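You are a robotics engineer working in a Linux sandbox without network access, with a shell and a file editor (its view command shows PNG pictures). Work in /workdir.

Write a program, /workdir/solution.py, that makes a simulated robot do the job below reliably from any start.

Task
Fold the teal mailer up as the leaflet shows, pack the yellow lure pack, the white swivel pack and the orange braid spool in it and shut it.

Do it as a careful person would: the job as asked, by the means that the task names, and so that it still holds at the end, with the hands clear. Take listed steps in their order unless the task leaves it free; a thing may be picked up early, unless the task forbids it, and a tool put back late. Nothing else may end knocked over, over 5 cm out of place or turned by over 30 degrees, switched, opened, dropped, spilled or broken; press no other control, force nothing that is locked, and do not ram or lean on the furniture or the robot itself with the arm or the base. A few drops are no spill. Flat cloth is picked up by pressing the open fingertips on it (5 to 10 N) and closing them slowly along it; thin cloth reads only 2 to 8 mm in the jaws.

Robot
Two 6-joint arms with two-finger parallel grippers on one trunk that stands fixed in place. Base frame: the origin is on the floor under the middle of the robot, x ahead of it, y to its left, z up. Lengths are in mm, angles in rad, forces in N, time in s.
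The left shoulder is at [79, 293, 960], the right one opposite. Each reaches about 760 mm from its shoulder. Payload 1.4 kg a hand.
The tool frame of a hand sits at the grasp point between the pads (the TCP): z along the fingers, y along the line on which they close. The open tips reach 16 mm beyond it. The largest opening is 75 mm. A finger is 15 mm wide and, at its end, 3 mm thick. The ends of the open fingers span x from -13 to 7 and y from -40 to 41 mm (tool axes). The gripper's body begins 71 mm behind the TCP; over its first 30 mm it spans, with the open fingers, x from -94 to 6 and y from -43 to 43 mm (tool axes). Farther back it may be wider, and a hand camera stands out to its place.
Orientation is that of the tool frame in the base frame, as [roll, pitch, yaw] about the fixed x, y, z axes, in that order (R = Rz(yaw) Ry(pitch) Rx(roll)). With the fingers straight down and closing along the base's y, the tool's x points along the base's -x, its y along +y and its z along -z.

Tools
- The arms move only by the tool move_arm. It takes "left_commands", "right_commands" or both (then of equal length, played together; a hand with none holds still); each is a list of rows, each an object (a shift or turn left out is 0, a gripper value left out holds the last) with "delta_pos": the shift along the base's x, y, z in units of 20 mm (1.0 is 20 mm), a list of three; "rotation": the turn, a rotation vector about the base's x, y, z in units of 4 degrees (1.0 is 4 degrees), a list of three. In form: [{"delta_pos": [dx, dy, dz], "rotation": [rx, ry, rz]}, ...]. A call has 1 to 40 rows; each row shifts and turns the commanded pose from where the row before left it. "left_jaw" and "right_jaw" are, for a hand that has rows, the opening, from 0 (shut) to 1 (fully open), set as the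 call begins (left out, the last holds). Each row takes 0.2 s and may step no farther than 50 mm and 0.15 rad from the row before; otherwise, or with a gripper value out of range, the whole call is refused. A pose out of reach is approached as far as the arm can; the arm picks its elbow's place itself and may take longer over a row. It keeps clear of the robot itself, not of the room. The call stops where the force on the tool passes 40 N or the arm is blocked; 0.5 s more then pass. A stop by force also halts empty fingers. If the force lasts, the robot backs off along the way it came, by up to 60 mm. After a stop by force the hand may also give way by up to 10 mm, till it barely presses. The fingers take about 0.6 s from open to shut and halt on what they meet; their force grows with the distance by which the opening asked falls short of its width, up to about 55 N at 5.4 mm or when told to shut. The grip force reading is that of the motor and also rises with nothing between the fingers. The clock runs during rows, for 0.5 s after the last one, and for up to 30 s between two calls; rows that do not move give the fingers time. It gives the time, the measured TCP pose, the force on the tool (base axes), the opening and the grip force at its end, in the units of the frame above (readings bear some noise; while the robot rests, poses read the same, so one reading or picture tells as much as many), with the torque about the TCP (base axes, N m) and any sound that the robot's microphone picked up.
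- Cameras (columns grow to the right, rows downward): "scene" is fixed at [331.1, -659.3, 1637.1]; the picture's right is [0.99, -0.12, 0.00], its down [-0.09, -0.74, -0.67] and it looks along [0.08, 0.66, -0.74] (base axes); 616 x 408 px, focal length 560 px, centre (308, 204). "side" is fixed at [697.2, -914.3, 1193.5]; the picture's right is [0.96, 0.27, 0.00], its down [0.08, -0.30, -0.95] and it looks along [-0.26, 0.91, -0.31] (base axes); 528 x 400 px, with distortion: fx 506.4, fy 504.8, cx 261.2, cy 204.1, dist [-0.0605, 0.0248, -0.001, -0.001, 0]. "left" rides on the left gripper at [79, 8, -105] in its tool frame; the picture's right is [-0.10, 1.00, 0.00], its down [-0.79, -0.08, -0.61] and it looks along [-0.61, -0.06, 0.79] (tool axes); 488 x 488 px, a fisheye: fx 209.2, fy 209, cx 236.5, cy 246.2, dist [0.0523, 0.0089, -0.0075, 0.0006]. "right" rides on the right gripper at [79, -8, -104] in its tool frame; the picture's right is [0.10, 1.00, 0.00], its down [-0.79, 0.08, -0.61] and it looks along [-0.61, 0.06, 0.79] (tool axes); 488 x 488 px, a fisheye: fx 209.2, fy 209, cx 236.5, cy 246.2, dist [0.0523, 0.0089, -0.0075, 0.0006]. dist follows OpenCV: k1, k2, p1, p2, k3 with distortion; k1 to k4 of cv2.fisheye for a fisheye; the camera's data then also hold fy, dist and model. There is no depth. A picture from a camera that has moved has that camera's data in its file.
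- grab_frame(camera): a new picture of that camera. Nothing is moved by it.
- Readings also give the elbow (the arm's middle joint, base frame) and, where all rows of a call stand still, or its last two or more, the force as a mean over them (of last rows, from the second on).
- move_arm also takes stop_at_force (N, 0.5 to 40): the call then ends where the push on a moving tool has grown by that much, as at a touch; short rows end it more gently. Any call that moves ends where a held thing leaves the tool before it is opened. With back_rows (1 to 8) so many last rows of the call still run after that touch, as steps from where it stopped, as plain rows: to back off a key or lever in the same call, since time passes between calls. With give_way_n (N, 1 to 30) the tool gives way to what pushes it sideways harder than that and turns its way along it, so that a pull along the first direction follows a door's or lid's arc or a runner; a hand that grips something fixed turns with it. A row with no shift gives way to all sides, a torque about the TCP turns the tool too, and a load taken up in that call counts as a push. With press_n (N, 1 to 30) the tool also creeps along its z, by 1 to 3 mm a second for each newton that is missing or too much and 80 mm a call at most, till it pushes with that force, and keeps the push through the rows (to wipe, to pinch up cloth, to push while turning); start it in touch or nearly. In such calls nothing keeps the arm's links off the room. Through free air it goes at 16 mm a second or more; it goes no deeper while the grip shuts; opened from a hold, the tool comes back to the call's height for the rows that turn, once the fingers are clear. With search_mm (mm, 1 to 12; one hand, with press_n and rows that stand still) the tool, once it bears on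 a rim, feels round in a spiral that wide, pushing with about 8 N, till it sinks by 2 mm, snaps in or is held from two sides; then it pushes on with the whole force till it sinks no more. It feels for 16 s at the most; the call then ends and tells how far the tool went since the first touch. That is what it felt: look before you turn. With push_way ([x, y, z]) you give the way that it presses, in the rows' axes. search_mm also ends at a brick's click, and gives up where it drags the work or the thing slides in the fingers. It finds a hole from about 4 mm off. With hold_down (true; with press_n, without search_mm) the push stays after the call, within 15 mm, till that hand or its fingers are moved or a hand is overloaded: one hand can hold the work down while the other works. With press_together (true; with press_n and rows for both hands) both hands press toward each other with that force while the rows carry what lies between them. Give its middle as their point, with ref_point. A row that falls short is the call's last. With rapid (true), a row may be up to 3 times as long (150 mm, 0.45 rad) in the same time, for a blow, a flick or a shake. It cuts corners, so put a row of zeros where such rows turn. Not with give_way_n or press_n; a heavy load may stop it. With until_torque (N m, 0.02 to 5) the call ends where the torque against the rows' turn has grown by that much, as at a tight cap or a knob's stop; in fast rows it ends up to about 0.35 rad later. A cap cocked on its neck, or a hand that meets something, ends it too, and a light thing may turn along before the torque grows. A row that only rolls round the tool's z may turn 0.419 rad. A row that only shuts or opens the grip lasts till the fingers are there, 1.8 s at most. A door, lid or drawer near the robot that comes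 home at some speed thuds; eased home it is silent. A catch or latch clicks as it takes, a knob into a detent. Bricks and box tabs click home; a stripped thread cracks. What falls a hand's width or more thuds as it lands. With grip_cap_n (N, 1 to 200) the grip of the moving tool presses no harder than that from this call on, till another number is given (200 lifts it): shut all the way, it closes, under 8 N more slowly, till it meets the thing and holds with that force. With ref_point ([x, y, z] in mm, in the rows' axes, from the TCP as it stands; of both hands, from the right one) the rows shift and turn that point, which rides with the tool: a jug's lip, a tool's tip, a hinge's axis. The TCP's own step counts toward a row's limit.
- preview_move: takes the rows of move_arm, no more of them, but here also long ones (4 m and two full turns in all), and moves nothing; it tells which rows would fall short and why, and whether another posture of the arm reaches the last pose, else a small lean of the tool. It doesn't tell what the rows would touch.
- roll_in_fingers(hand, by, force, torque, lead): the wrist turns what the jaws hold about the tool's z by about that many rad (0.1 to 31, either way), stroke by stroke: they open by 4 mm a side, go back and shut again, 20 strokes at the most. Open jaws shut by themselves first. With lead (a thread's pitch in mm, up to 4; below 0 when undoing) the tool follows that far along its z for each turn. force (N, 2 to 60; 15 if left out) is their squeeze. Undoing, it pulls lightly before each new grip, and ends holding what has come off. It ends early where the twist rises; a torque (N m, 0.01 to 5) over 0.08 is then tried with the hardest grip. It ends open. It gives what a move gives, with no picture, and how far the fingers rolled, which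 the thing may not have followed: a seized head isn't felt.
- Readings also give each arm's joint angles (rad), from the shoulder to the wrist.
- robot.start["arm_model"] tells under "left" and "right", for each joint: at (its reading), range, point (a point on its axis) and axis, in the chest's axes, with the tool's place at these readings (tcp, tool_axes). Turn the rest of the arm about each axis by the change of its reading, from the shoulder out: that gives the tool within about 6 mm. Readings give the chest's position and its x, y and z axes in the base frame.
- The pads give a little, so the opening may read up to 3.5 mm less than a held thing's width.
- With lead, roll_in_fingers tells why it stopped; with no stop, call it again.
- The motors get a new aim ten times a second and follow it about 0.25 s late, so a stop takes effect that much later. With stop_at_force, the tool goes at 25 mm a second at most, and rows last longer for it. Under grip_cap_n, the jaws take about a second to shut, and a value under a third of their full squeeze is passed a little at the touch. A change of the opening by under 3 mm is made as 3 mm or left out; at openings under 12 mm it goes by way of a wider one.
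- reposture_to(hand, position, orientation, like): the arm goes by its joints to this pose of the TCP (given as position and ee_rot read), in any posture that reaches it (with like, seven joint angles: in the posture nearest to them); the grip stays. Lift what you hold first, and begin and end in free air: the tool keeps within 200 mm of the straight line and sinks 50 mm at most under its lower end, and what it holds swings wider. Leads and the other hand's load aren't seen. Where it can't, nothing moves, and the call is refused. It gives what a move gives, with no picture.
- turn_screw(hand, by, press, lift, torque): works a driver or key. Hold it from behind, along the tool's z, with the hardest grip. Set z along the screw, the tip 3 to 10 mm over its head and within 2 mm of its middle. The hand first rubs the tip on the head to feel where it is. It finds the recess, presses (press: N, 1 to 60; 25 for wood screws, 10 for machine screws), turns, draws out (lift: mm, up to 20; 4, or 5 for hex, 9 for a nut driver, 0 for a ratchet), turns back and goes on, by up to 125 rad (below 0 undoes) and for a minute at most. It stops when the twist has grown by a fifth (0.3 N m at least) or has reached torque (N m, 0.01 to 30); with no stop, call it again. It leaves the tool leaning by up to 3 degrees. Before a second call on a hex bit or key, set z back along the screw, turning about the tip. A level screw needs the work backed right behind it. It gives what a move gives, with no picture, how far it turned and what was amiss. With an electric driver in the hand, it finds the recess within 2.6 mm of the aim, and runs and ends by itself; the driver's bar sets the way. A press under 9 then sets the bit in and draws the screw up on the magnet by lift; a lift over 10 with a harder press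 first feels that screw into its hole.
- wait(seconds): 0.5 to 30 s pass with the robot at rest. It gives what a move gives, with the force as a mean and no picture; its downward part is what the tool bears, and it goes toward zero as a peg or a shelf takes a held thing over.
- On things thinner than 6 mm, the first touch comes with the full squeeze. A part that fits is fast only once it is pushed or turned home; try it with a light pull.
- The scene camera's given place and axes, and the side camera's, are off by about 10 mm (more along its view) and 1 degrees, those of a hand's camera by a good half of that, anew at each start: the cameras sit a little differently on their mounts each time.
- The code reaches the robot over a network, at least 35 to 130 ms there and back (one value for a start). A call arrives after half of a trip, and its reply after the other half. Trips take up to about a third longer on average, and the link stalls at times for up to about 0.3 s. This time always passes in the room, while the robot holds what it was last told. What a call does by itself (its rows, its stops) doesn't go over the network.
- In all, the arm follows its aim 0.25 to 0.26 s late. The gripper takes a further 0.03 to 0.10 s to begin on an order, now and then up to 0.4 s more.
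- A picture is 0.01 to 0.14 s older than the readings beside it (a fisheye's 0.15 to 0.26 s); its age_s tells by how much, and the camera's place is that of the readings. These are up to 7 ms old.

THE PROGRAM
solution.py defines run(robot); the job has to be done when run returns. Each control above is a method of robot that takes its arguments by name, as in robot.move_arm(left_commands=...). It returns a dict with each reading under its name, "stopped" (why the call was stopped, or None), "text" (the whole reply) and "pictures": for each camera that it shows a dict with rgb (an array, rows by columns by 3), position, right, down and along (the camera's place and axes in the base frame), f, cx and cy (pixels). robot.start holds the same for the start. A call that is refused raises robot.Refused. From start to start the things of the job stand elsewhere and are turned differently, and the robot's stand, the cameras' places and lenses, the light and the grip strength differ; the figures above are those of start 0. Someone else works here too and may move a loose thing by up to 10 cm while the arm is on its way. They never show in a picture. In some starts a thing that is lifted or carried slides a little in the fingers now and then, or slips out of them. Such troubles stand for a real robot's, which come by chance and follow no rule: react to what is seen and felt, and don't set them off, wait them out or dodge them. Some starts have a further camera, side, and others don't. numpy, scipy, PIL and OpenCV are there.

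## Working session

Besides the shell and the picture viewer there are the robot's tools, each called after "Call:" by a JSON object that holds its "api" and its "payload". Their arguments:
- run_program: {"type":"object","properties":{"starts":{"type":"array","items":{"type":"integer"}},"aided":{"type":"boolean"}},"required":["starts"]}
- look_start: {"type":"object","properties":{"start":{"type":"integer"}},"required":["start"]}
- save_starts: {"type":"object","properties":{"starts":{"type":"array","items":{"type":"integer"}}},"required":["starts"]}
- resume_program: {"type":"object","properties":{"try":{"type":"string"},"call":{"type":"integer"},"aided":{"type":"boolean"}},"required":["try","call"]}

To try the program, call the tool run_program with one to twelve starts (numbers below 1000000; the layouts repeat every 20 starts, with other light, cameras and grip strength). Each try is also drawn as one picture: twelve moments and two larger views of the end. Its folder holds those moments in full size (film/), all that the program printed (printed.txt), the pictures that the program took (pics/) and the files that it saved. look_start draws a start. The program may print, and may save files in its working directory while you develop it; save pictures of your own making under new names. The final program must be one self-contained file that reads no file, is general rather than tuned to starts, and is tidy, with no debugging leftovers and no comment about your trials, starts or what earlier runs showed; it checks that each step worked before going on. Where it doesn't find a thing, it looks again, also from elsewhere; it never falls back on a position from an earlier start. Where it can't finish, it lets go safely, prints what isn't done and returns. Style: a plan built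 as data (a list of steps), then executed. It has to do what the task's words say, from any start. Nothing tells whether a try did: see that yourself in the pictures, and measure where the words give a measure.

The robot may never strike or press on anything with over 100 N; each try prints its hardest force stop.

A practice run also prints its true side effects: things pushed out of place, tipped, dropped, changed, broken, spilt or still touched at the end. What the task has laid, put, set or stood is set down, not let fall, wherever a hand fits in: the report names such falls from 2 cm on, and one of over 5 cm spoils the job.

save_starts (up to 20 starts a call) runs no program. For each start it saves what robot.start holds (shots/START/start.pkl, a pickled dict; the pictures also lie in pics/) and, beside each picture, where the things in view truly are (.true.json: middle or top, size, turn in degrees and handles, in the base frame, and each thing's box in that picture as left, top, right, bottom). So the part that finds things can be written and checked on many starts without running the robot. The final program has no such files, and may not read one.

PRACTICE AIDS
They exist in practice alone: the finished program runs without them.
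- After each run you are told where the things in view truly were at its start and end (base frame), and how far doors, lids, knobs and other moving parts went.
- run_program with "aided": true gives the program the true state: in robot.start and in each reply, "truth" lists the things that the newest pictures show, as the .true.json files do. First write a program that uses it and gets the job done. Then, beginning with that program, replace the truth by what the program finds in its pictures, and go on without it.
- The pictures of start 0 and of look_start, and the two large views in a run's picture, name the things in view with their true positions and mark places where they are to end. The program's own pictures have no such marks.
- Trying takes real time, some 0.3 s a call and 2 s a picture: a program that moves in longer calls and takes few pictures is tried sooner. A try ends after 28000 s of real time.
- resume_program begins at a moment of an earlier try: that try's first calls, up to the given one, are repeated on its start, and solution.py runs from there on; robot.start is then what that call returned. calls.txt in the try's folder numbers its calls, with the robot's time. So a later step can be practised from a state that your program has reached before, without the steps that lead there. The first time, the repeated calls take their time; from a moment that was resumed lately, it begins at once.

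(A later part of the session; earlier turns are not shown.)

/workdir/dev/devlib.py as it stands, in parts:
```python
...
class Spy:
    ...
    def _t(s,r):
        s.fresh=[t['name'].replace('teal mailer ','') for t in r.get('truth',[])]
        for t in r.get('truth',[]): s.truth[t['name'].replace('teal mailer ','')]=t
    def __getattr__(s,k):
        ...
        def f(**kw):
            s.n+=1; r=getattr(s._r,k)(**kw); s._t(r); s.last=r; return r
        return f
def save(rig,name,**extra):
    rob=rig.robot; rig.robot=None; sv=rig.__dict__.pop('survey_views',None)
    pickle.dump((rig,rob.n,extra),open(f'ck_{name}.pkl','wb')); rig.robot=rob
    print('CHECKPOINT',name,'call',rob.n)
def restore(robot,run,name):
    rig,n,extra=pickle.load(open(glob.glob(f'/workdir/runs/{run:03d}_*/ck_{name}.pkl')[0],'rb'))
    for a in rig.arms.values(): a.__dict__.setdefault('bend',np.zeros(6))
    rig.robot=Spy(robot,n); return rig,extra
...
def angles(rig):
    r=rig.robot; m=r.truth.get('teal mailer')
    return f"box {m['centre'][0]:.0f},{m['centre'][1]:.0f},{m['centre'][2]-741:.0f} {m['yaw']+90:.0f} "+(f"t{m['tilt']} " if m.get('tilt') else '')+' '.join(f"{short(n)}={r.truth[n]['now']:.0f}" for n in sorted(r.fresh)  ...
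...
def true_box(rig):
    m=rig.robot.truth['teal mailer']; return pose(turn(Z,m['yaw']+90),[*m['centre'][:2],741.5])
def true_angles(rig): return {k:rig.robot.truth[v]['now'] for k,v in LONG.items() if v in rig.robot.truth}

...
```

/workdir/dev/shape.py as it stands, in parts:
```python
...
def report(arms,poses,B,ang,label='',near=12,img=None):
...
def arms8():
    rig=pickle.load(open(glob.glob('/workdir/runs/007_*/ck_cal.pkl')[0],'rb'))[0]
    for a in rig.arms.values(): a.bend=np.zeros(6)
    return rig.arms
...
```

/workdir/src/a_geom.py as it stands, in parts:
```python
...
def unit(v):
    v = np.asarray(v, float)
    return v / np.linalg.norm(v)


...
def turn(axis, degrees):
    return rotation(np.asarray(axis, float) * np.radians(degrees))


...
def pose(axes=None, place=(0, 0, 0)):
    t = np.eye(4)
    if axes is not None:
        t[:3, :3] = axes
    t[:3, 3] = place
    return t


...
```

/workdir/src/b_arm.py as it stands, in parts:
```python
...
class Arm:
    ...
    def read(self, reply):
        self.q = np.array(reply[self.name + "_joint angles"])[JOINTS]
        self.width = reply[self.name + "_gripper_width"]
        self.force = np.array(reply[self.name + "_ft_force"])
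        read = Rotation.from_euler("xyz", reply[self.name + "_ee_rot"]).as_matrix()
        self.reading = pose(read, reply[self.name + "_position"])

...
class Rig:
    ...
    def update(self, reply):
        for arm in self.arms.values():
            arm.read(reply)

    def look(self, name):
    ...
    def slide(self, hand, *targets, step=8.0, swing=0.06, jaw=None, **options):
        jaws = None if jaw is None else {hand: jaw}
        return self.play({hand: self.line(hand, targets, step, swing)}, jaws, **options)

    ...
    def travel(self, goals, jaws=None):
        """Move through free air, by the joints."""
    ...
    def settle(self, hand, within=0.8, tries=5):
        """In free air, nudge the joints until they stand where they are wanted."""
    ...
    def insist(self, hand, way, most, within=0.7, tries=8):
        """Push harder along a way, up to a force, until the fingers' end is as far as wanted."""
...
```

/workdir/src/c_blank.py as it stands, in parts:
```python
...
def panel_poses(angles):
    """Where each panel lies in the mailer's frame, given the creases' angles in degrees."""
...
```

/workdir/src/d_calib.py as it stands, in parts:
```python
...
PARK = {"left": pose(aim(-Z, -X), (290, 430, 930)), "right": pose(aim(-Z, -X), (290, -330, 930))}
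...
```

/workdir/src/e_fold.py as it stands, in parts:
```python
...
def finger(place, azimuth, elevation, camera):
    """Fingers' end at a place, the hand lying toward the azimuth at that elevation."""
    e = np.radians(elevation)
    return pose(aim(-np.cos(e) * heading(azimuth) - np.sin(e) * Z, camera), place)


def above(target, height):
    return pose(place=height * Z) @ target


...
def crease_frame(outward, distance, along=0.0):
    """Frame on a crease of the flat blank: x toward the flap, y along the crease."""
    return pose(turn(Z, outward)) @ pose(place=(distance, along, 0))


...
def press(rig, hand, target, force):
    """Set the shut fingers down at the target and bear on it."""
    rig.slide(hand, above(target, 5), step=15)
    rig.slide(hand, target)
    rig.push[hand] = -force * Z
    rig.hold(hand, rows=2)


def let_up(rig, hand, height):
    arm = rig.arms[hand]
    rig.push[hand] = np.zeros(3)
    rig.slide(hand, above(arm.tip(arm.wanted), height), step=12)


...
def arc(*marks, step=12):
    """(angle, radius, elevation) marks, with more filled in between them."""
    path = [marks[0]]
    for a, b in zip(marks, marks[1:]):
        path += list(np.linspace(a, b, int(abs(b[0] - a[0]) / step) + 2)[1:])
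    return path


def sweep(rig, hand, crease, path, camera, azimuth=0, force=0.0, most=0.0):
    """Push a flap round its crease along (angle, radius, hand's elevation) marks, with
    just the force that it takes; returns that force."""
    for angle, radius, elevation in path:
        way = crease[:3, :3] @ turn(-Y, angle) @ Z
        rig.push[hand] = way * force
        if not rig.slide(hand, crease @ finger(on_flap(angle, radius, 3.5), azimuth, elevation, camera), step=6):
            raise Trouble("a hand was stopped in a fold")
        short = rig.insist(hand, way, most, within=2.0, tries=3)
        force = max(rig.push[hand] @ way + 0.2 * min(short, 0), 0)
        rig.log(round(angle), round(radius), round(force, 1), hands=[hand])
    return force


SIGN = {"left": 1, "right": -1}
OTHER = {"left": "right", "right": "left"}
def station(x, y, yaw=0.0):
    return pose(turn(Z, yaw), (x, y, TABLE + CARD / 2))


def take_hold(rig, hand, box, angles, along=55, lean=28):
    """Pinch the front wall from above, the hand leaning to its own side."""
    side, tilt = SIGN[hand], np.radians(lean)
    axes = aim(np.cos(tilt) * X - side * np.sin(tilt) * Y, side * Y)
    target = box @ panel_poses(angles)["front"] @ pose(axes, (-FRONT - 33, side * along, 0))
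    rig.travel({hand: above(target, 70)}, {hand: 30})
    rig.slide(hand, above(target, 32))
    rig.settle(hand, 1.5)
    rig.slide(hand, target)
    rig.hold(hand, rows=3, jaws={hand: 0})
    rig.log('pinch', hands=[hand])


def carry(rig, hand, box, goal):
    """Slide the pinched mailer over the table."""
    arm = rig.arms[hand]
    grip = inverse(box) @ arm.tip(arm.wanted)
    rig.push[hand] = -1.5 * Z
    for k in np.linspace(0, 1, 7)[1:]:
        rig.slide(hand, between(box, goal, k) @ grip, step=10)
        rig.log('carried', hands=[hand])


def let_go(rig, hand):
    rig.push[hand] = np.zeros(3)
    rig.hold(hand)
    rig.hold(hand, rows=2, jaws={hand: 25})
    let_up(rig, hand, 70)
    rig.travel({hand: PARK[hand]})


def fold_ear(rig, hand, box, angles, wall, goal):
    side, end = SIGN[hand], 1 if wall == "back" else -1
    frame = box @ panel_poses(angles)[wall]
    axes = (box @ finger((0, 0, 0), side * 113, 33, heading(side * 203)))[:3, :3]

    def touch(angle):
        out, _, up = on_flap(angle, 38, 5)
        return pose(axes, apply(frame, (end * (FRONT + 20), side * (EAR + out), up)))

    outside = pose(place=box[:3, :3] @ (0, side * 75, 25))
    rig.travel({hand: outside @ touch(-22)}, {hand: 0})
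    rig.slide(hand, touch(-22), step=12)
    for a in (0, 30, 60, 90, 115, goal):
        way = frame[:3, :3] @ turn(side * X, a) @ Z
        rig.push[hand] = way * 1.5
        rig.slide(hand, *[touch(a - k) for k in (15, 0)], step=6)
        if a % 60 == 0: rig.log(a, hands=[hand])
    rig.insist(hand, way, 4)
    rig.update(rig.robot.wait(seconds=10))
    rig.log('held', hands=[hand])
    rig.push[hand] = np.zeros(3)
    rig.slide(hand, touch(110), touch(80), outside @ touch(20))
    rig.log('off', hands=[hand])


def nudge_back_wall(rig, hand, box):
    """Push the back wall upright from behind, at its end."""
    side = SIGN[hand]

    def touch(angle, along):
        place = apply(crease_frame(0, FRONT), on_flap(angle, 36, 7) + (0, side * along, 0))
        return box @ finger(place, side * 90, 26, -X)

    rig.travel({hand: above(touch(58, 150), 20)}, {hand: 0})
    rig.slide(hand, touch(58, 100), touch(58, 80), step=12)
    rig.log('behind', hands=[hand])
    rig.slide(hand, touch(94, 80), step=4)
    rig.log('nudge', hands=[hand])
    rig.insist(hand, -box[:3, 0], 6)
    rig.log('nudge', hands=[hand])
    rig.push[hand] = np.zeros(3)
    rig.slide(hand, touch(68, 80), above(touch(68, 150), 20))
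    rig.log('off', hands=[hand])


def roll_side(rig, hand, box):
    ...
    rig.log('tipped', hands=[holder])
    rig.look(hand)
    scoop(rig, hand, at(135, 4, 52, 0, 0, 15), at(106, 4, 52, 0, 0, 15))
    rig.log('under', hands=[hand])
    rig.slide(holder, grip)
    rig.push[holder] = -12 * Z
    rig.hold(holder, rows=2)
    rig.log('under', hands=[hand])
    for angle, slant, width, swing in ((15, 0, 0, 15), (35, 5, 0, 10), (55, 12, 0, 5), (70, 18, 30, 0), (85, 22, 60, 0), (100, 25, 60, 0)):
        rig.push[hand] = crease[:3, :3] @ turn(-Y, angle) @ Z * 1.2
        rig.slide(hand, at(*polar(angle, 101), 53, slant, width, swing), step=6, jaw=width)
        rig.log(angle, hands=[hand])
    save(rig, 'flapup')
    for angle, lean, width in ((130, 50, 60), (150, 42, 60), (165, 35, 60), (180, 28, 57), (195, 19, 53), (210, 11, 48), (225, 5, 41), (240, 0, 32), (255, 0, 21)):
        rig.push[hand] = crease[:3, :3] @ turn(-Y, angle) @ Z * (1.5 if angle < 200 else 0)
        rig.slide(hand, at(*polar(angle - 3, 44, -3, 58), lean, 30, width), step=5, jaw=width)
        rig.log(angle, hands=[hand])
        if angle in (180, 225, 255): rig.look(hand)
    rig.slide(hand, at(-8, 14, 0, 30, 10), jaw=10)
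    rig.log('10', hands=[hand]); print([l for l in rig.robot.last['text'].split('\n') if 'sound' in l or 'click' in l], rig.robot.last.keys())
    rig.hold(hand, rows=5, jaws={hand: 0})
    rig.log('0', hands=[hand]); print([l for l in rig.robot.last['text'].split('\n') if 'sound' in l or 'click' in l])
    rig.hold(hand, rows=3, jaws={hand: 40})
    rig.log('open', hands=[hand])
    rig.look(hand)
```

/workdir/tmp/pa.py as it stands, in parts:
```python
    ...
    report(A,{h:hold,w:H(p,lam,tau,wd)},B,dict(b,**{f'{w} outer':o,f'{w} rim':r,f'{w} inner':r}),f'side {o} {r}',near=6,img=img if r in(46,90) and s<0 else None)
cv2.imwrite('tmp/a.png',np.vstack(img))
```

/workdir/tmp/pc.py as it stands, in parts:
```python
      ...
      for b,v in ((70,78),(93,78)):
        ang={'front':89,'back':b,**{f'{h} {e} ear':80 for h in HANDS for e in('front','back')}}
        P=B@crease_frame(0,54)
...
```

Call:
{"api": "resume_program", "payload": {"try": "031_start8", "call": 271, "aided": true}}

```text
start 8: the program ran to its end; ended at 549 s after 41 calls; force stops 0; side effects: order front is still touched; order right inner is still touched; picture: runs/038_start8/film.png
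truly, at the start (base frame, mm): teal mailer middle [347.0, 160.0, 741.0], turned -90.0 degrees; yellow lure pack middle [494.0, -191.0, 762.0], turned -89.0 degrees; teal mailer inside top [351.0, 160.0, 743.0], turned -90.0 degrees; white swivel pack middle [354.0, -203.0, 761.0], turned -89.0 degrees; orange braid spool middle [426.0, -172.0, 761.0], turned -89.0 degrees; teal mailer right inner wall middle [348.0, -27.0, 741.0], turned to 0.0 degrees (shut 90.0, open 0.0); teal mailer front wall middle [264.0, 160.0, 741.0], turned to 0.0 degrees (shut 90.0, open 0.0); teal mailer right wall top middle [348.0, 5.0, 741.0], turned to 0.0 degrees (shut 90.0, open 0.0); order board middle [426.0, -192.0, 746.0], turned -89.0 degrees; teal mailer right front ear middle [266.0, 46.0, 741.0], turned to -0.0 degrees (shut 90.0, open 0.0); teal mailer right outer wall middle [348.0, 37.0, 741.0], turned to -0.0 degrees (shut 90.0, open 0.0); teal mailer back wall middle [430.0, 160.0, 741.0], turned to -0.0 degrees (shut 90.0, open 0.0); teal mailer left front ear middle [265.0, 273.0, 741.0], turned to -0.0 degrees (shut 90.0, open 0.0); teal mailer left outer wall middle [347.0, 282.0, 741.0], turned to -0.0 degrees (shut 90.0, open 0.0); teal mailer right back ear middle [429.0, 47.0, 741.0], turned to 0.0 degrees (shut 90.0, open 0.0); teal mailer left wall top middle [346.0, 315.0, 741.0], turned to 0.0 degrees (shut 90.0, open 0.0)
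truly, at the end (base frame, mm): teal mailer middle [424.0, 209.0, 741.0], turned -90.0 degrees; yellow lure pack middle [494.0, -191.0, 762.0], turned -89.0 degrees; teal mailer inside top [428.0, 209.0, 743.0], turned -90.0 degrees; white swivel pack middle [354.0, -203.0, 761.0], turned -89.0 degrees; orange braid spool middle [426.0, -172.0, 761.0], turned -89.0 degrees; teal mailer right inner wall middle [424.0, 135.0, 781.0], turned to 99.3 degrees (shut 90.0, open 0.0); teal mailer right wall top middle [424.0, 116.0, 802.0], turned to 46.2 degrees (shut 90.0, open 0.0); teal mailer right outer wall middle [424.0, 115.0, 771.0], turned to 88.1 degrees (shut 90.0, open 0.0); teal mailer right front ear middle [394.0, 119.0, 769.0], turned to 89.3 degrees (shut 90.0, open 0.0); teal mailer right back ear middle [460.0, 119.0, 773.0], turned to 89.0 degrees (shut 90.0, open 0.0); teal mailer left front ear middle [368.0, 322.0, 769.0], turned to -0.7 degrees (shut 90.0, open 0.0); teal mailer front wall middle [369.0, 208.0, 770.0], turned to 89.7 degrees (shut 90.0, open 0.0); teal mailer left outer wall middle [423.0, 331.0, 742.0], turned to 0.8 degrees (shut 90.0, open 0.0); teal mailer right lid wing middle [500.0, 106.0, 850.0], turned to 0.1 degrees (shut 90.0, open 0.0); teal mailer back wall middle [483.0, 209.0, 770.0], turned to 78.6 degrees (shut 90.0, open 0.0); teal mailer left wall top middle [422.0, 364.0, 742.0], turned to -0.0 degrees (shut 90.0, open 0.0)
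truly, parts that move: teal mailer right inner wall turns from 90 (shut) to 0 (open) degrees: 0 at the start, 0 to 122.9 on the way, 99.3 at the end; teal mailer front wall turns from 90 (shut) to 0 (open) degrees: 0 at the start, 0 to 92.6 on the way, 89.7 at the end; teal mailer right wall top turns from 90 (shut) to 0 (open) degrees: 0 at the start, 0 to 70.1 on the way, 46.2 at the end; teal mailer right front ear turns from 90 (shut) to 0 (open) degrees: -0 at the start, -0 to 90.1 on the way, 89.3 at the end; teal mailer right outer wall turns from 90 (shut) to 0 (open) degrees: -0 at the start, -0.5 to 90.5 on the way, 88.1 at the end; teal mailer back wall turns from 90 (shut) to 0 (open) degrees: -0 at the start, -0 to 87.6 on the way, 78.6 at the end; teal mailer left front ear turns from 90 (shut) to 0 (open) degrees: -0 at the start, -0.8 to -0 on the way, -0.7 at the end; teal mailer left outer wall turns from 90 (shut) to 0 (open) degrees: -0 at the start, -0 to 2.3 on the way, 0.8 at the end
F l -55,57,33 m 1,0,-1 w3 f -1,1,12 box 425,206,1 0 B=70 F=89 RBE=76
behind r 74,-82,28 m -6,-1,1 w0 f -3,-2,2 box 425,206,1 0 RFE=83
nudge r 61,-84,32 m 2,-2,-3 w0 f 5,2,-3 box 425,206,3 0 t3 B=86 F=93
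nudge r 60,-84,32 m 1,-3,-3 w0 f 3,0,-2 box 425,206,3 0 t3 B=88
off r 73,-149,50 m 0,0,0 w0 f 3,1,-2 box 425,206,1 0 F=90
CHECKPOINT nudged call 279
tipped l -55,58,39 m 0,3,-3 w3 f 0,-1,-2 box 423,206,7 0 t4 B=81 F=87 LOW=2
under r 3,-209,1 m 2,-6,-3 w0 f -1,-3,2 box 424,209,7 0 t4 
under r 5,-208,0 m 2,-5,-5 w0 f -2,-3,2 box 423,209,1 0 F=90 RIW=2 ROW=4 RWT=2
15 r 6,-202,22 m 3,-7,-4 w0 f 2,-2,-1 box 423,209,1 0 RIW=7 ROW=10 RWT=8
35 r 6,-181,58 m 4,-1,0 w0 f 0,-1,-2 box 423,209,1 0 RIW=9 ROW=28 RWT=10
55 r 3,-154,81 m 0,1,-1 w0 f 0,-2,-3 box 423,209,1 0 RBE=77 RFE=86 RIW=7 ROW=50 RWT=8
70 r 2,-140,83 m -1,0,0 w30 f 0,-1,2 box 423,209,1 0 RBE=82 RFE=88 ROW=66 RWT=7
85 r 1,-123,78 m -2,1,1 w60 f 0,-1,1 box 423,209,1 0 RBE=87 RFE=89 RIW=6 ROW=82
100 r 3,-98,78 m 0,0,2 w60 f -1,-3,1 box 423,209,1 0 RBE=90 RFE=90 RIW=11 ROW=90 RWT=13
CHECKPOINT flapup call 296
130 r 2,-87,72 m -1,0,1 w60 f -3,-4,2 box 423,209,1 0 RBE=91 RIW=14 RWT=28
150 r 3,-79,63 m 0,0,1 w60 f -2,-3,2 box 423,209,1 0 B=76 RBE=94 RWT=48
165 r 3,-77,57 m 0,-1,2 w60 f -2,-3,4 box 423,209,1 0 RBE=96 RIW=15 RWT=61
180 r 4,-75,50 m 1,0,3 w57 f -3,-3,4 box 423,209,1 0 RBE=98 RIW=24 RWT=67
195 r 6,-73,47 m 3,3,6 w53 f -2,-3,3 box 423,209,0 0 RBE=99 RIW=31 RWT=70
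210 r 6,-72,44 m 3,6,10 w48 f -3,-3,3 box 423,209,0 0 RBE=98 RIW=44 RWT=67
225 r 7,-75,39 m 4,6,12 w41 f -2,-3,3 box 423,209,0 0 RBE=95 RIW=62 RWT=64
240 r 7,-80,36 m 5,6,14 w31 f -2,-5,4 box 424,209,0 0 B=77 RBE=94 RIW=82 RWT=60
255 r 8,-85,35 m 8,5,19 w22 f 2,3,4 box 424,209,0 0 RBE=91 RIW=99 RWT=55
10 r 8,-89,35 m 8,4,21 w12 f 0,2,5 box 424,209,0 0 RBE=89 RIW=115
[] dict_keys(['stopped', 'text', 't', 'left_position', 'left_ee_rot', 'left_ft_force', 'left_torque', 'left_gripper_width', 'left_grasp_force', 'left_joint angles', 'left_elbow', 'right_position', 'right_ee_rot', 'right_ft_force', 'right_torque', 'right_gripper_width', 'right_grasp_force', 'right_joint angles', 'right_elbow', "right joints allow a turn about the tool's z of", 'chest position', 'chest axes', 'truth', 'pictures'])
0 r 8,-91,34 m 8,2,20 w8 f 1,2,3 box 424,209,0 0 B=78 RIW=123
[]
open r 8,-86,32 m 8,7,19 w40 f 0,2,1 box 424,209,0 0 RIW=99 ROW=88 RWT=46
```

```bash
cd /workdir; cat > solution.py <<'E'
import sys; sys.path.insert(0,'/workdir/dev')
from devlib import *
def run(robot):
    rig,ex=restore(robot,28,'scoop'); rig.look('left'); B=true_box(rig); L=rig.arms['left']
    T=lambda *a: B@finger(*a)
    rig.slide('left',T([245,0,2],0,35,Y),step=5); rig.log('under')
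    C=B@crease_frame(0,54)
    rig.verbose=False
    n=sweep(rig,'left',C,((3,170,35),(5,148,35),(20,144,33),(42,140,28),(50,105,28),(60,72,28),(75,70,30),(90,70,35),(105,70,40),(125,70,45)),Y,0,1,6)
    rig.update(rig.robot.wait(seconds=4)); rig.verbose=True; rig.log('first',n); rig.verbose=False
    sweep(rig,'left',C,((90,70,35),(50,65,28),(52,48,28)),Y)
    rig.verbose=True; rig.look('left')
    n=sweep(rig,'left',C,((75,48,30),(90,48,35),(105,48,40),(120,48,45),(132,48,50),(140,48,55)),Y,0,2,10)
    for a in (146,152,158,164):
        n=sweep(rig,'left',C,((a,48,58),),Y,0,n,25); rig.log(a,hands=['right'])
        if n>24: break
    rig.look('left'); rig.look('scene')
    rig.update(rig.robot.wait(seconds=20)); rig.log('20s')
    rig.verbose=False
    sweep(rig,'left',C,((120,48,45),(90,48,35),(60,60,30)),Y)
    rig.verbose=True; rig.log('off')
    rig.update(rig.robot.wait(seconds=20)); rig.log('20s')
    let_up(rig,'right',70)
    rig.look('left'); rig.look('right'); rig.log('end')
    save(rig,'back')
E
```

```text
(no output)
```

Call:
{"api": "resume_program", "payload": {"try": "028_start8", "call": 156, "aided": true}}

```text
start 8: the program ran to its end; ended at 383 s after 48 calls; force stops 0; side effects: none; picture: runs/039_start8/film.png
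truly, at the start (base frame, mm): teal mailer middle [347.0, 160.0, 741.0], turned -90.0 degrees; yellow lure pack middle [494.0, -191.0, 762.0], turned -89.0 degrees; teal mailer inside top [351.0, 160.0, 743.0], turned -90.0 degrees; white swivel pack middle [354.0, -203.0, 761.0], turned -89.0 degrees; orange braid spool middle [426.0, -172.0, 761.0], turned -89.0 degrees; teal mailer right inner wall middle [348.0, -27.0, 741.0], turned to 0.0 degrees (shut 90.0, open 0.0); teal mailer front wall middle [264.0, 160.0, 741.0], turned to 0.0 degrees (shut 90.0, open 0.0); teal mailer right wall top middle [348.0, 5.0, 741.0], turned to 0.0 degrees (shut 90.0, open 0.0); order board middle [426.0, -192.0, 746.0], turned -89.0 degrees; teal mailer right front ear middle [266.0, 46.0, 741.0], turned to -0.0 degrees (shut 90.0, open 0.0); teal mailer right outer wall middle [348.0, 37.0, 741.0], turned to -0.0 degrees (shut 90.0, open 0.0); teal mailer back wall middle [430.0, 160.0, 741.0], turned to -0.0 degrees (shut 90.0, open 0.0); teal mailer left front ear middle [265.0, 273.0, 741.0], turned to -0.0 degrees (shut 90.0, open 0.0); teal mailer left outer wall middle [347.0, 282.0, 741.0], turned to -0.0 degrees (shut 90.0, open 0.0); teal mailer right back ear middle [429.0, 47.0, 741.0], turned to 0.0 degrees (shut 90.0, open 0.0); teal mailer left wall top middle [346.0, 315.0, 741.0], turned to 0.0 degrees (shut 90.0, open 0.0)
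truly, at the end (base frame, mm): teal mailer middle [366.0, 163.0, 741.0], turned 14.0 degrees; yellow lure pack middle [494.0, -191.0, 762.0], turned -89.0 degrees; teal mailer inside top [366.0, 167.0, 743.0], turned 14.0 degrees; white swivel pack middle [354.0, -203.0, 761.0], turned -89.0 degrees; orange braid spool middle [426.0, -172.0, 761.0], turned -89.0 degrees; teal mailer back wall middle [354.0, 212.0, 771.0], turned to 96.1 degrees (shut 90.0, open 0.0); teal mailer lid middle [354.0, 215.0, 851.0], turned to -12.2 degrees (shut 90.0, open 0.0); teal mailer front wall middle [386.0, 83.0, 749.0], turned to 14.3 degrees (shut 90.0, open 0.0); teal mailer right back ear middle [454.0, 254.0, 771.0], turned to -43.8 degrees (shut 90.0, open 0.0); teal mailer left back ear middle [246.0, 202.0, 771.0], turned to -43.8 degrees (shut 90.0, open 0.0); teal mailer right lid wing middle [454.0, 240.0, 852.0], turned to 0.1 degrees (shut 90.0, open 0.0); teal mailer left lid wing middle [253.0, 190.0, 852.0], turned to 0.6 degrees (shut 90.0, open 0.0); teal mailer tuck flap middle [353.0, 217.0, 929.0], turned to 12.6 degrees (shut 90.0, open 0.0); teal mailer left front ear middle [276.0, 57.0, 748.0], turned to 0.0 degrees (shut 90.0, open 0.0); teal mailer right front ear middle [496.0, 112.0, 748.0], turned to 0.1 degrees (shut 90.0, open 0.0); teal mailer left outer wall middle [248.0, 133.0, 742.0], turned to 0.0 degrees (shut 90.0, open 0.0)
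truly, parts that move: teal mailer right inner wall turns from 90 (shut) to 0 (open) degrees: 0 at the start, 0 to 0 on the way, 0 at the end; teal mailer front wall turns from 90 (shut) to 0 (open) degrees: 0 at the start, 0 to 32.5 on the way, 14.3 at the end; teal mailer right wall top turns from 90 (shut) to 0 (open) degrees: 0 at the start, 0 to 0 on the way, 0 at the end; teal mailer right front ear turns from 90 (shut) to 0 (open) degrees: -0 at the start, -0 to 0.1 on the way, 0.1 at the end; teal mailer right outer wall turns from 90 (shut) to 0 (open) degrees: -0 at the start, -0 to 0.2 on the way, 0 at the end; teal mailer back wall turns from 90 (shut) to 0 (open) degrees: -0 at the start, -0.1 to 160.4 on the way, 96.1 at the end; teal mailer left front ear turns from 90 (shut) to 0 (open) degrees: -0 at the start, -0 to -0 on the way, 0 at the end; teal mailer left outer wall turns from 90 (shut) to 0 (open) degrees: -0 at the start, -0 to 0.3 on the way, 0 at the end
under l 251,1,0 m 5,0,-2 w0 f 5,-1,-1 box 365,166,0 105 F=14 lid=2 tuck=16
first 1.4436651060892018 l 20,4,58 m 0,2,-1 w0 f 2,0,0 box 367,163,0 104 B=120 lid=3
75 48 1.2 l 70,5,47 m -4,2,2 w0 f 2,-2,-2 box 367,163,0 104 B=74 lid=1
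90 48 0.6 l 59,4,50 m -3,2,2 w0 f 2,-1,-1 box 367,163,0 104 B=86
105 48 0.4 l 48,4,47 m -1,2,-1 w0 f 2,-2,0 box 367,163,0 104 B=99
120 48 0.4 l 37,3,43 m 0,2,0 w0 f 3,-2,0 box 367,163,0 104 B=113
132 48 0.4 l 29,3,38 m 1,1,0 w0 f 3,0,0 box 367,163,0 104 B=124
140 48 0.4 l 25,3,34 m 1,2,0 w0 f 2,0,0 box 367,163,0 104 B=132
146 48 3.0 l 21,3,31 m 1,3,1 w0 f 5,1,6 box 367,163,0 104 B=136 LBE=-3 RBE=-3
146 r -23,2,1 m 1,2,-3 w0 f -1,1,21 box 367,163,0 104 
152 48 9.5 l 18,4,27 m 1,3,1 w0 f 7,3,10 box 367,163,0 104 B=143 LBE=-16 lid=-1 RBE=-16
152 r -23,2,1 m 1,2,-3 w0 f -2,1,21 box 367,163,0 104 
158 48 18.3 l 16,3,23 m 1,2,1 w0 f 9,1,20 box 367,163,0 104 B=149 LBE=-33 lid=-10 RBE=-33
158 r -23,2,1 m 1,2,-3 w0 f -2,0,19 box 367,163,0 104 
164 48 21.2 l 13,3,16 m 0,2,-1 w0 f 6,1,22 box 367,163,0 104 B=159 LBE=-69 lid=-25 RBE=-69 tuck=13
164 r -23,3,0 m 1,3,-4 w0 f -2,0,20 box 367,163,0 104 
20s l 12,3,15 m -1,2,-2 w0 f 7,0,21 box 367,163,0 104 B=160 LBE=-76 lid=-28 RBE=-76
off l 89,2,50 m -1,-1,0 w0 f -1,1,0 box 367,163,0 104 B=96 LBE=-44 lid=-12 RBE=-44
20s l 89,0,50 m 0,-3,0 w0 f -1,1,1 box 367,163,0 104 
end l 90,-1,50 m 0,-3,0 w0 f -2,1,1 box 366,163,0 104 
CHECKPOINT back call 204
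```

```bash
cd /workdir; cat > tmp/pd.py <<'E'
import sys; sys.path.insert(0,'/workdir/dev')
from shape import *
arms=arms8()
def polar(angle, radius, x=0, z=0):
    return x + radius * np.cos(np.radians(angle)), z + radius * np.sin(np.radians(angle))
img=[]
for st,hand in (((420,205),'right'),):
  B=station(*st); side=SIGN[hand]; crease=B@crease_frame(side*90,SIDE)
  o=OTHER[hand]
  def at(x, z, lean, slant, width, swing=0,u=0):
        axes = turn(Z, side * swing) @ turn(Y, lean)
        return crease @ pose(axes @ turn(-side * X, slant) @ aim(-Z, side * Y), np.array([x, -side*u, z]) + axes @ [width / 2, 0, 0])
  ang={'front':89,'back':90,'lid':-3,'tuck':12,**{f'{h} {e} ear':88 for h in HANDS for e in('front','back')}}
  t=np.radians(28); s=SIGN[o]
  hold=B@panel_poses(ang)['front']@pose(aim(np.cos(t)*X-s*np.sin(t)*Y,s*Y),(-FRONT-33,s*55,0))
  for sl,u in ((30,0),(35,0),(35,-6),(40,0)):
    for angle, lean_, width,z in ((100,53,60,0),(130, 50, 60,0), (165, 35, 60,0),  (195, 19, 53,0),  (240, 0, 32,0),(270,0,10,0)):
      p=at(*(polar(angle - 3, 44, -3, 58) if angle>100 else polar(100,101)), lean_, sl, width,u=u)
      report(arms,{hand:(p,width),o:(hold,3)},B,ang,f'{sl} {u} {angle}',near=14,img=img if (sl,u)==(35,0) and angle in(165,270) else None)
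cv2.imwrite('tmp/a.png',np.vstack(img))
E
python tmp/pd.py
```

```text
30 0 100: r[j5 0.85 el 2.0] tab 60 | l[j5 0.48 el 2.2] tab 51 front=0 left front ear=13 | hands 84
30 0 130: r[j5 0.86 el 2.0] tab 57 | l[j5 0.48 el 2.2] tab 51 front=0 left front ear=13 | hands 77
30 0 165: r[j5 0.96 el 1.7] tab 54 | l[j5 0.48 el 2.2] tab 51 front=0 left front ear=13 | hands 57
30 0 195: r[j5 1.03 el 1.4] tab 54 lid=2 tuck=2 right wing=3 | l[j5 0.48 el 2.2] tab 51 front=0 left front ear=13 | hands 46
30 0 240: r[j3 0.80 el 1.0] tab 46 lid=1 right front ear=6 right back ear=10 right wing=1 | l[j5 0.48 el 2.2] tab 51 front=0 left front ear=13 | hands 38
30 0 270: r[j3 0.87 el 1.1] tab 34 lid=1 right front ear=1 right back ear=2 right wing=0 | l[j5 0.48 el 2.2] tab 51 front=0 left front ear=13 | hands 42
35 0 100: r[j5 0.82 el 2.1] tab 59 | l[j5 0.48 el 2.2] tab 51 front=0 left front ear=13 | hands 84
35 0 130: r[j5 0.84 el 2.0] tab 56 | l[j5 0.48 el 2.2] tab 51 front=0 left front ear=13 | hands 76
35 0 165: r[j5 0.94 el 1.8] tab 52 | l[j5 0.48 el 2.2] tab 51 front=0 left front ear=13 | hands 56
35 0 195: r[j5 1.02 el 1.5] tab 52 lid=12 tuck=11 right wing=13 | l[j5 0.48 el 2.2] tab 51 front=0 left front ear=13 | hands 46
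35 0 240: r[j3 0.93 el 1.1] tab 44 lid=11 right front ear=6 right back ear=11 right wing=11 | l[j5 0.48 el 2.2] tab 51 front=0 left front ear=13 | hands 37
35 0 270: r[j3 0.99 el 1.2] tab 32 front=13 lid=11 right front ear=1 right back ear=2 right wing=11 | l[j5 0.48 el 2.2] tab 51 front=0 left front ear=13 | hands 39
35 -6 100: r[j5 0.82 el 2.1] tab 59 | l[j5 0.48 el 2.2] tab 51 front=0 left front ear=13 | hands 83
35 -6 130: r[j5 0.84 el 2.0] tab 56 | l[j5 0.48 el 2.2] tab 51 front=0 left front ear=13 | hands 76
35 -6 165: r[j5 0.94 el 1.8] tab 52 | l[j5 0.48 el 2.2] tab 51 front=0 left front ear=13 | hands 56
35 -6 195: r[j5 1.01 el 1.6] tab 52 | l[j5 0.48 el 2.2] tab 51 front=0 left front ear=13 | hands 46
35 -6 240: r[j3 0.94 el 1.2] tab 43 front=12 right front ear=6 right back ear=14 | l[j5 0.48 el 2.2] tab 51 front=0 left front ear=13 | hands 36
35 -6 270: r[j3 1.00 el 1.2] tab 32 front=8 right front ear=1 right back ear=3 | l[j5 0.48 el 2.2] tab 51 front=0 left front ear=13 | hands 38
40 0 100: r[j3 0.79 el 2.1] tab 58 | l[j5 0.48 el 2.2] tab 51 front=0 left front ear=13 | hands 84
40 0 130: r[j5 0.82 el 2.1] tab 55 | l[j5 0.48 el 2.2] tab 51 front=0 left front ear=13 | hands 75
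40 0 165: r[j5 0.93 el 1.9] tab 51 | l[j5 0.48 el 2.2] tab 51 front=0 left front ear=13 | hands 54
40 0 195: r[j5 1.01 el 1.6] tab 50 | l[j5 0.48 el 2.2] tab 51 front=0 left front ear=13 | hands 46
40 0 240: r[j4 0.98 el 1.2] tab 41 front=12 right front ear=6 right back ear=13 | l[j5 0.48 el 2.2] tab 51 front=0 left front ear=13 | hands 35
40 0 270: r[j4 0.98 el 1.3] tab 31 front=7 right front ear=1 right back ear=3 | l[j5 0.48 el 2.2] tab 51 front=0 left front ear=13 | hands 37
```

```bash
cd /workdir; python - <<'E'
s=open('src/e_fold.py').read()
s=s.replace('''SIGN = {"left": 1''','''def raise_back_wall(rig, box):
    crease = box @ crease_frame(0, FRONT)
    rig.slide("left", box @ finger((245, 0, 2), 0, 35, Y), step=5)
    sweep(rig, "left", crease, ((3, 170, 35), (5, 148, 35), (20, 144, 33), (42, 140, 28), (50, 105, 28),
                                *arc((60, 72, 28), (90, 70, 35), (125, 70, 45))), Y, 0, 1, 6)
    rig.update(rig.robot.wait(seconds=4))
    sweep(rig, "left", crease, ((90, 70, 35), (50, 65, 28), (52, 48, 28)), Y)


def overfold_back_wall(rig, box):
    crease = box @ crease_frame(0, FRONT)
    force = sweep(rig, "left", crease, arc((75, 48, 30), (140, 48, 55)), Y, 0, 1, 10)
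    force = sweep(rig, "left", crease, arc((144, 48, 57), (153, 48, 58), step=4), Y, 0, force, 22)
    rig.update(rig.robot.wait(seconds=20))
    rig.log('held', force)
    sweep(rig, "left", crease, ((120, 48, 45), (90, 48, 35), (60, 60, 30)), Y)


SIGN = {"left": 1''')
s=s.replace("        rig.log(round(angle), round(radius), round(force, 1), hands=[hand])\n","")
s=s.replace("        rig.log('carried', hands=[hand])\n","    rig.log('carried', hands=[hand])\n")
s=s.replace("        if a % 60 == 0: rig.log(a, hands=[hand])\n","")
s=s.replace("touch(-22)","touch(start)").replace("    outside = pose(","    start = min(angles[f'{hand} {wall} ear'], 0) - 20\n    outside = pose(")
s=s.replace("    for a in (0, 30, 60, 90, 115, goal):","    for a in (*np.arange(start + 20, goal - 12, 25), goal):")
s=s.replace("(55, 12, 0, 5), (70, 18, 30, 0), (85, 22, 60, 0), (100, 25, 60, 0)","(55, 12, 0, 5), (70, 18, 30, 0), (85, 22, 60, 0), (100, 27, 60, 0)")
s=s.replace("lean, 30, width)","lean, 35, width)").replace("at(-8, 14, 0, 30, 10)","at(-8, 14, 0, 35, 10)")
s=s.replace("; print([l for l in rig.robot.last['text'].split('\\n') if 'sound' in l or 'click' in l], rig.robot.last.keys())","").replace("; print([l for l in rig.robot.last['text'].split('\\n') if 'sound' in l or 'click' in l])","")
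s=s.replace("        if angle in (180, 225, 255): rig.look(hand)\n","")
s=s.replace("    rig.log('behind', hands=[hand])\n","").replace("    rig.log('nudge', hands=[hand])\n    rig.insist","    rig.insist").replace("touch(94, 80)","touch(90, 80)")
s=s.replace("panel_poses(angles)[\"front\"] @ pose(axes","panel_poses({'front': 89})[\"front\"] @ pose(axes")
open('src/e_fold.py','w').write(s)
s=open('dev/devlib.py').read()
s=s.replace("s._t(r); s.last=r; return r","s._t(r); s.last=r\n            for l in r.get('text','').split('\\n'):\n                if any(w in l.lower() for w in('sound','click','heard','thud','microphone')): print('SOUND',s.n,l[:200],[k for k in r if 'sound' in k or 'heard' in k])\n            return r")
open('dev/devlib.py','w').write(s)
E
cat > solution.py <<'E'
import sys; sys.path.insert(0,'/workdir/dev')
from devlib import *
def run(robot):
    rig,ex=restore(robot,28,'scoop'); rig.look('left'); B=true_box(rig); L=rig.arms['left']; R=rig.arms['right']; A={}
    def see(*hs):
        for h in hs: rig.look(h); A.update(true_angles(rig))
        rig.log('see'); return true_box(rig)
    T=lambda *a: B@finger(*a)
    raise_back_wall(rig,B); B=see('left'); overfold_back_wall(rig,B)
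    let_up(rig,'right',70); B=see('left')
    C=B@crease_frame(180,54,-25)
    rig.slide('right',C@finger([75,0,60],-5,38,-Y),step=20)
    rig.slide('left',T([130,30,160],0,45,Y),step=25)
    h=T([20,25,1.5],90,90,Y)
    rig.travel({'left':T([110,55,250],0,80,Y)}); rig.travel({'left':above(h,245)}); press(rig,'left',h,22); rig.log('hold')
    rig.slide('right',C@finger([72,0,2],-5,38,-Y)); rig.settle('right'); see('right')
    rig.slide('right',C@finger([48,0,2],-5,38,-Y),step=4)
    f=sweep(rig,'right',C,arc((15,48,36),(45,48,33),(90,48,35),(142,44,42)),-Y,-5,2,10)
    rig.insist('right',unit(rig.push['right']),12)
    rig.update(rig.robot.wait(seconds=15)); rig.log('15s')
    sweep(rig,'right',C,((120,44,38),(90,44,35),(60,60,35)),-Y,-5)
    let_up(rig,'left',100); B=see('left')
    save(rig,'walls',A=A)
    rig.slide('right',above(R.tip(),60),step=20); rig.travel({'right':PARK['right']})
    take_hold(rig,'left',B,A,30,0); carry(rig,'left',B,station(420,130)); let_go(rig,'left')
    B=see('left'); save(rig,'yaw0',A=A)
    take_hold(rig,'right',B,A); rig.push['right']=-12*Z; rig.hold('right',rows=2); B=see('left')
    fold_ear(rig,'left',B,A,'front',132); B=see('left')
    fold_ear(rig,'left',B,A,'back',132); B=see('left')
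    rig.travel({'left':PARK['left']})
    carry(rig,'right',B,station(420,205)); let_go(rig,'right'); B=see('left')
    take_hold(rig,'left',B,A); rig.push['left']=-12*Z; rig.hold('left',rows=2); B=see('right')
    fold_ear(rig,'right',B,A,'front',132); B=see('right')
    fold_ear(rig,'right',B,A,'back',132); B=see('right')
    nudge_back_wall(rig,'right',B)
    save(rig,'nudged',A=A)
    roll_side(rig,'right',B)
E
```

```text
(no output)
```

Call:
{"api": "resume_program", "payload": {"try": "028_start8", "call": 156, "aided": true}}

```text
start 8: the program ran to its end; ended at 656 s after 211 calls; force stops 0; side effects: order front is still touched; order right inner is still touched; picture: runs/040_start8/film.png
truly, at the start (base frame, mm): teal mailer middle [347.0, 160.0, 741.0], turned -90.0 degrees; yellow lure pack middle [494.0, -191.0, 762.0], turned -89.0 degrees; teal mailer inside top [351.0, 160.0, 743.0], turned -90.0 degrees; white swivel pack middle [354.0, -203.0, 761.0], turned -89.0 degrees; orange braid spool middle [426.0, -172.0, 761.0], turned -89.0 degrees; teal mailer right inner wall middle [348.0, -27.0, 741.0], turned to 0.0 degrees (shut 90.0, open 0.0); teal mailer front wall middle [264.0, 160.0, 741.0], turned to 0.0 degrees (shut 90.0, open 0.0); teal mailer right wall top middle [348.0, 5.0, 741.0], turned to 0.0 degrees (shut 90.0, open 0.0); order board middle [426.0, -192.0, 746.0], turned -89.0 degrees; teal mailer right front ear middle [266.0, 46.0, 741.0], turned to -0.0 degrees (shut 90.0, open 0.0); teal mailer right outer wall middle [348.0, 37.0, 741.0], turned to -0.0 degrees (shut 90.0, open 0.0); teal mailer back wall middle [430.0, 160.0, 741.0], turned to -0.0 degrees (shut 90.0, open 0.0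); teal mailer left front ear middle [265.0, 273.0, 741.0], turned to -0.0 degrees (shut 90.0, open 0.0); teal mailer left outer wall middle [347.0, 282.0, 741.0], turned to -0.0 degrees (shut 90.0, open 0.0); teal mailer right back ear middle [429.0, 47.0, 741.0], turned to 0.0 degrees (shut 90.0, open 0.0); teal mailer left wall top middle [346.0, 315.0, 741.0], turned to 0.0 degrees (shut 90.0, open 0.0)
truly, at the end (base frame, mm): teal mailer middle [427.0, 207.0, 742.0], turned -90.0 degrees; yellow lure pack middle [494.0, -191.0, 762.0], turned -89.0 degrees; teal mailer inside top [431.0, 207.0, 743.0], turned -90.0 degrees; white swivel pack middle [354.0, -203.0, 761.0], turned -89.0 degrees; orange braid spool middle [426.0, -172.0, 761.0], turned -89.0 degrees; teal mailer right wall top middle [427.0, 115.0, 800.0], turned to 81.7 degrees (shut 90.0, open 0.0); teal mailer right inner wall middle [427.0, 136.0, 779.0], turned to 60.6 degrees (shut 90.0, open 0.0); teal mailer right outer wall middle [427.0, 113.0, 771.0], turned to 87.2 degrees (shut 90.0, open 0.0); teal mailer right front ear middle [396.0, 117.0, 770.0], turned to 89.2 degrees (shut 90.0, open 0.0); teal mailer right back ear middle [460.0, 117.0, 771.0], turned to 89.1 degrees (shut 90.0, open 0.0); teal mailer left front ear middle [397.0, 299.0, 770.0], turned to 86.0 degrees (shut 90.0, open 0.0); teal mailer front wall middle [373.0, 208.0, 770.0], turned to 88.5 degrees (shut 90.0, open 0.0); teal mailer left outer wall middle [428.0, 330.0, 742.0], turned to 0.9 degrees (shut 90.0, open 0.0); teal mailer right lid wing middle [490.0, 104.0, 852.0], turned to 0.1 degrees (shut 90.0, open 0.0); teal mailer left back ear middle [461.0, 303.0, 771.0], turned to 76.9 degrees (shut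 90.0, open 0.0); teal mailer back wall middle [484.0, 207.0, 771.0], turned to 85.6 degrees (shut 90.0, open 0.0)
truly, parts that move: teal mailer right inner wall turns from 90 (shut) to 0 (open) degrees: 0 at the start, 0 to 78.9 on the way, 60.6 at the end; teal mailer front wall turns from 90 (shut) to 0 (open) degrees: 0 at the start, 0 to 138.5 on the way, 88.5 at the end; teal mailer right wall top turns from 90 (shut) to 0 (open) degrees: 0 at the start, 0 to 97.2 on the way, 81.7 at the end; teal mailer right front ear turns from 90 (shut) to 0 (open) degrees: -0 at the start, -7.7 to 142.5 on the way, 89.2 at the end; teal mailer right outer wall turns from 90 (shut) to 0 (open) degrees: -0 at the start, -0.6 to 90.4 on the way, 87.2 at the end; teal mailer back wall turns from 90 (shut) to 0 (open) degrees: -0 at the start, -0 to 147.1 on the way, 85.6 at the end; teal mailer left front ear turns from 90 (shut) to 0 (open) degrees: -0 at the start, -7.7 to 146.2 on the way, 86 at the end; teal mailer left outer wall turns from 90 (shut) to 0 (open) degrees: -0 at the start, -0 to 2.3 on the way, 0.9 at the end
 0 LFE=86
see l -45,202,46 m 1,1,0 w0 f -1,-2,0 box 420,129,0 0 
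held l 28,67,28 m 0,-2,0 w0 f -2,0,1 box 421,129,1 0 LBE=130
off l 48,202,46 m -2,1,-1 w0 f -2,-2,1 box 421,129,1 0 LBE=77
see l 48,202,46 m -2,1,-1 w0 f -2,-2,1 box 421,129,1 0 
carried r -57,-52,33 m 3,0,0 w3 f -3,-5,2 box 426,201,0 -1 
see l -142,222,189 m -3,-2,0 w0 f 2,1,1 box 425,204,0 -1 F=83
pinch l -55,55,32 m 2,-1,-1 w3 f -1,2,4 box 427,204,0 -1 F=88
see l -55,56,32 m 1,0,-2 w3 f 0,1,15 box 427,204,0 -1 
held r -24,-63,27 m -2,6,5 w0 f 0,-2,1 box 427,204,1 -1 RFE=142
off r -47,-200,43 m 0,0,-2 w0 f 2,1,-2 box 427,203,1 -1 RFE=85
see l -55,57,32 m 2,0,-1 w3 f -1,1,16 box 427,203,1 -1 
held r 31,-64,32 m 2,5,5 w0 f -1,-1,1 box 427,203,1 -1 B=73 RBE=137
off r 52,-202,46 m 2,0,0 w0 f 2,1,-2 box 427,203,1 -1 RBE=81
see l -55,57,31 m 1,0,-2 w3 f -1,0,15 box 427,203,1 -1 
nudge r 62,-83,31 m 1,-2,-4 w0 f 1,-1,-2 box 427,203,2 -1 t2 B=87 F=90
off r 75,-149,49 m 2,0,-1 w0 f 2,1,-3 box 427,203,1 -1 F=88
CHECKPOINT nudged call 338
tipped l -56,57,39 m 2,3,-2 w3 f 0,-1,-1 box 428,205,7 -1 t4 F=86 LOW=2
under r 1,-209,2 m 2,-5,-2 w0 f -2,-3,1 box 428,207,8 -1 t4 
under r -1,-208,2 m 2,-4,-3 w0 f -1,-3,0 box 427,207,1 0 F=88 RIW=2 ROW=5 RWT=2
15 r 1,-201,24 m 4,-5,-2 w0 f 1,-2,-2 box 427,207,1 0 RIW=8 ROW=10 RWT=8
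35 r 1,-180,58 m 3,0,1 w0 f 0,-2,-2 box 427,207,1 0 ROW=28 RWT=10
55 r -1,-155,82 m 1,2,-1 w0 f -1,0,-2 box 427,207,1 0 ROW=50 RWT=8
70 r -1,-140,85 m 0,1,1 w30 f 1,-1,1 box 427,207,1 0 RBE=85 RFE=87 RIW=6 ROW=66 RWT=7
85 r -4,-123,79 m -3,2,1 w60 f -1,-1,1 box 427,207,1 0 RBE=88 RFE=89 ROW=82
100 r 1,-99,78 m 2,0,3 w60 f -1,-3,2 box 427,207,1 0 RBE=90 RFE=90 RIW=10 ROW=90 RWT=12
CHECKPOINT flapup call 354
130 r 1,-88,74 m 2,0,3 w60 f 0,-1,3 box 427,207,1 0 RIW=13 RWT=27
150 r 2,-80,66 m 2,0,3 w60 f -1,-3,2 box 427,207,1 0 RWT=47
165 r 2,-76,58 m 2,1,3 w60 f -2,-3,2 box 427,207,1 0 B=84 RWT=62
180 r 2,-75,50 m 2,1,2 w57 f -2,-3,2 box 427,207,1 0 RIW=12 RWT=80
195 r 3,-73,45 m 3,4,4 w53 f -2,-2,2 box 427,207,1 0 RWT=89
210 r 3,-72,43 m 4,7,9 w48 f -3,-3,3 box 427,207,1 0 RIW=18 RWT=92
225 r 4,-76,40 m 5,7,12 w39 f -2,-3,3 box 427,207,0 0 RIW=30 RWT=94
240 r 6,-79,36 m 6,8,15 w32 f -3,-4,3 box 427,207,0 0 B=85 RIW=41 RWT=96
255 r 6,-85,34 m 9,5,19 w20 f 2,2,3 box 427,207,0 0 RIW=60 RWT=97
10 r 6,-87,34 m 9,7,20 w17 f 0,1,5 box 427,207,0 0 RIW=72 RWT=90
0 r 6,-87,34 m 8,7,20 w16 f 0,0,4 box 427,207,0 0 RIW=79 RWT=85
open r 7,-85,34 m 9,9,20 w40 f 1,1,2 box 427,207,1 0 RIW=61 ROW=87 RWT=82
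```

```bash
cd /workdir; cat > solution.py <<'E'
import sys; sys.path.insert(0,'/workdir/dev')
from devlib import *
def run(robot):
    rig,ex=restore(robot,40,'flapup'); rig.look('right'); box=true_box(rig); hand='right'; R=rig.arms[hand]
    side = SIGN[hand]
    crease = box @ crease_frame(side * 90, SIDE)
    def at(x, z, lean, slant, width, swing=0):
        axes = turn(Z, side * swing) @ turn(Y, lean)
        return crease @ pose(axes @ turn(-side * X, slant) @ aim(-Z, side * Y),
                             np.array([x, 0, z]) + axes @ [width / 2, 0, 0])
    def polar(angle, radius, x=0, z=0):
        return x + radius * np.cos(np.radians(angle)), z + radius * np.sin(np.radians(angle))
    for angle, lean in ((130, 50), (150, 42), (165, 35), (180, 26)):
        rig.push[hand] = crease[:3, :3] @ turn(-Y, angle) @ Z * 1.8
        rig.slide(hand, at(*polar(angle - 3, 44, -3, 58), lean, 35, 58), step=5, jaw=58)
    rig.log(angle, hands=[hand])
    for z,lean in ((48,17),(36,9),(22,3),(8,0)):
        rig.push[hand] = -2.5*Z
        rig.slide(hand, at(-48,z, lean, 35, 54), step=5, jaw=54)
        rig.log(z, hands=[hand])
    rig.insist(hand,-Z,8,within=1.5); rig.log('ins',rig.push[hand], hands=[hand])
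    rig.look(hand)
    for w in (42,30,20,10):
        rig.slide(hand, at(-w+4,8, 0, 35, w), step=3, jaw=w); rig.log(w,R.width,rig.robot.last['right_grasp_force'], hands=[hand])
    rig.hold(hand, rows=5, jaws={hand: 0})
    rig.log('0', R.width,rig.robot.last['right_grasp_force'],hands=[hand])
    rig.look(hand)
    rig.push[hand]=np.zeros(3)
    rig.hold(hand, rows=3, jaws={hand: 40})
    rig.log('open', hands=[hand])
    rig.look(hand)
    save(rig,'rolled')
E
```

```text
(no output)
```

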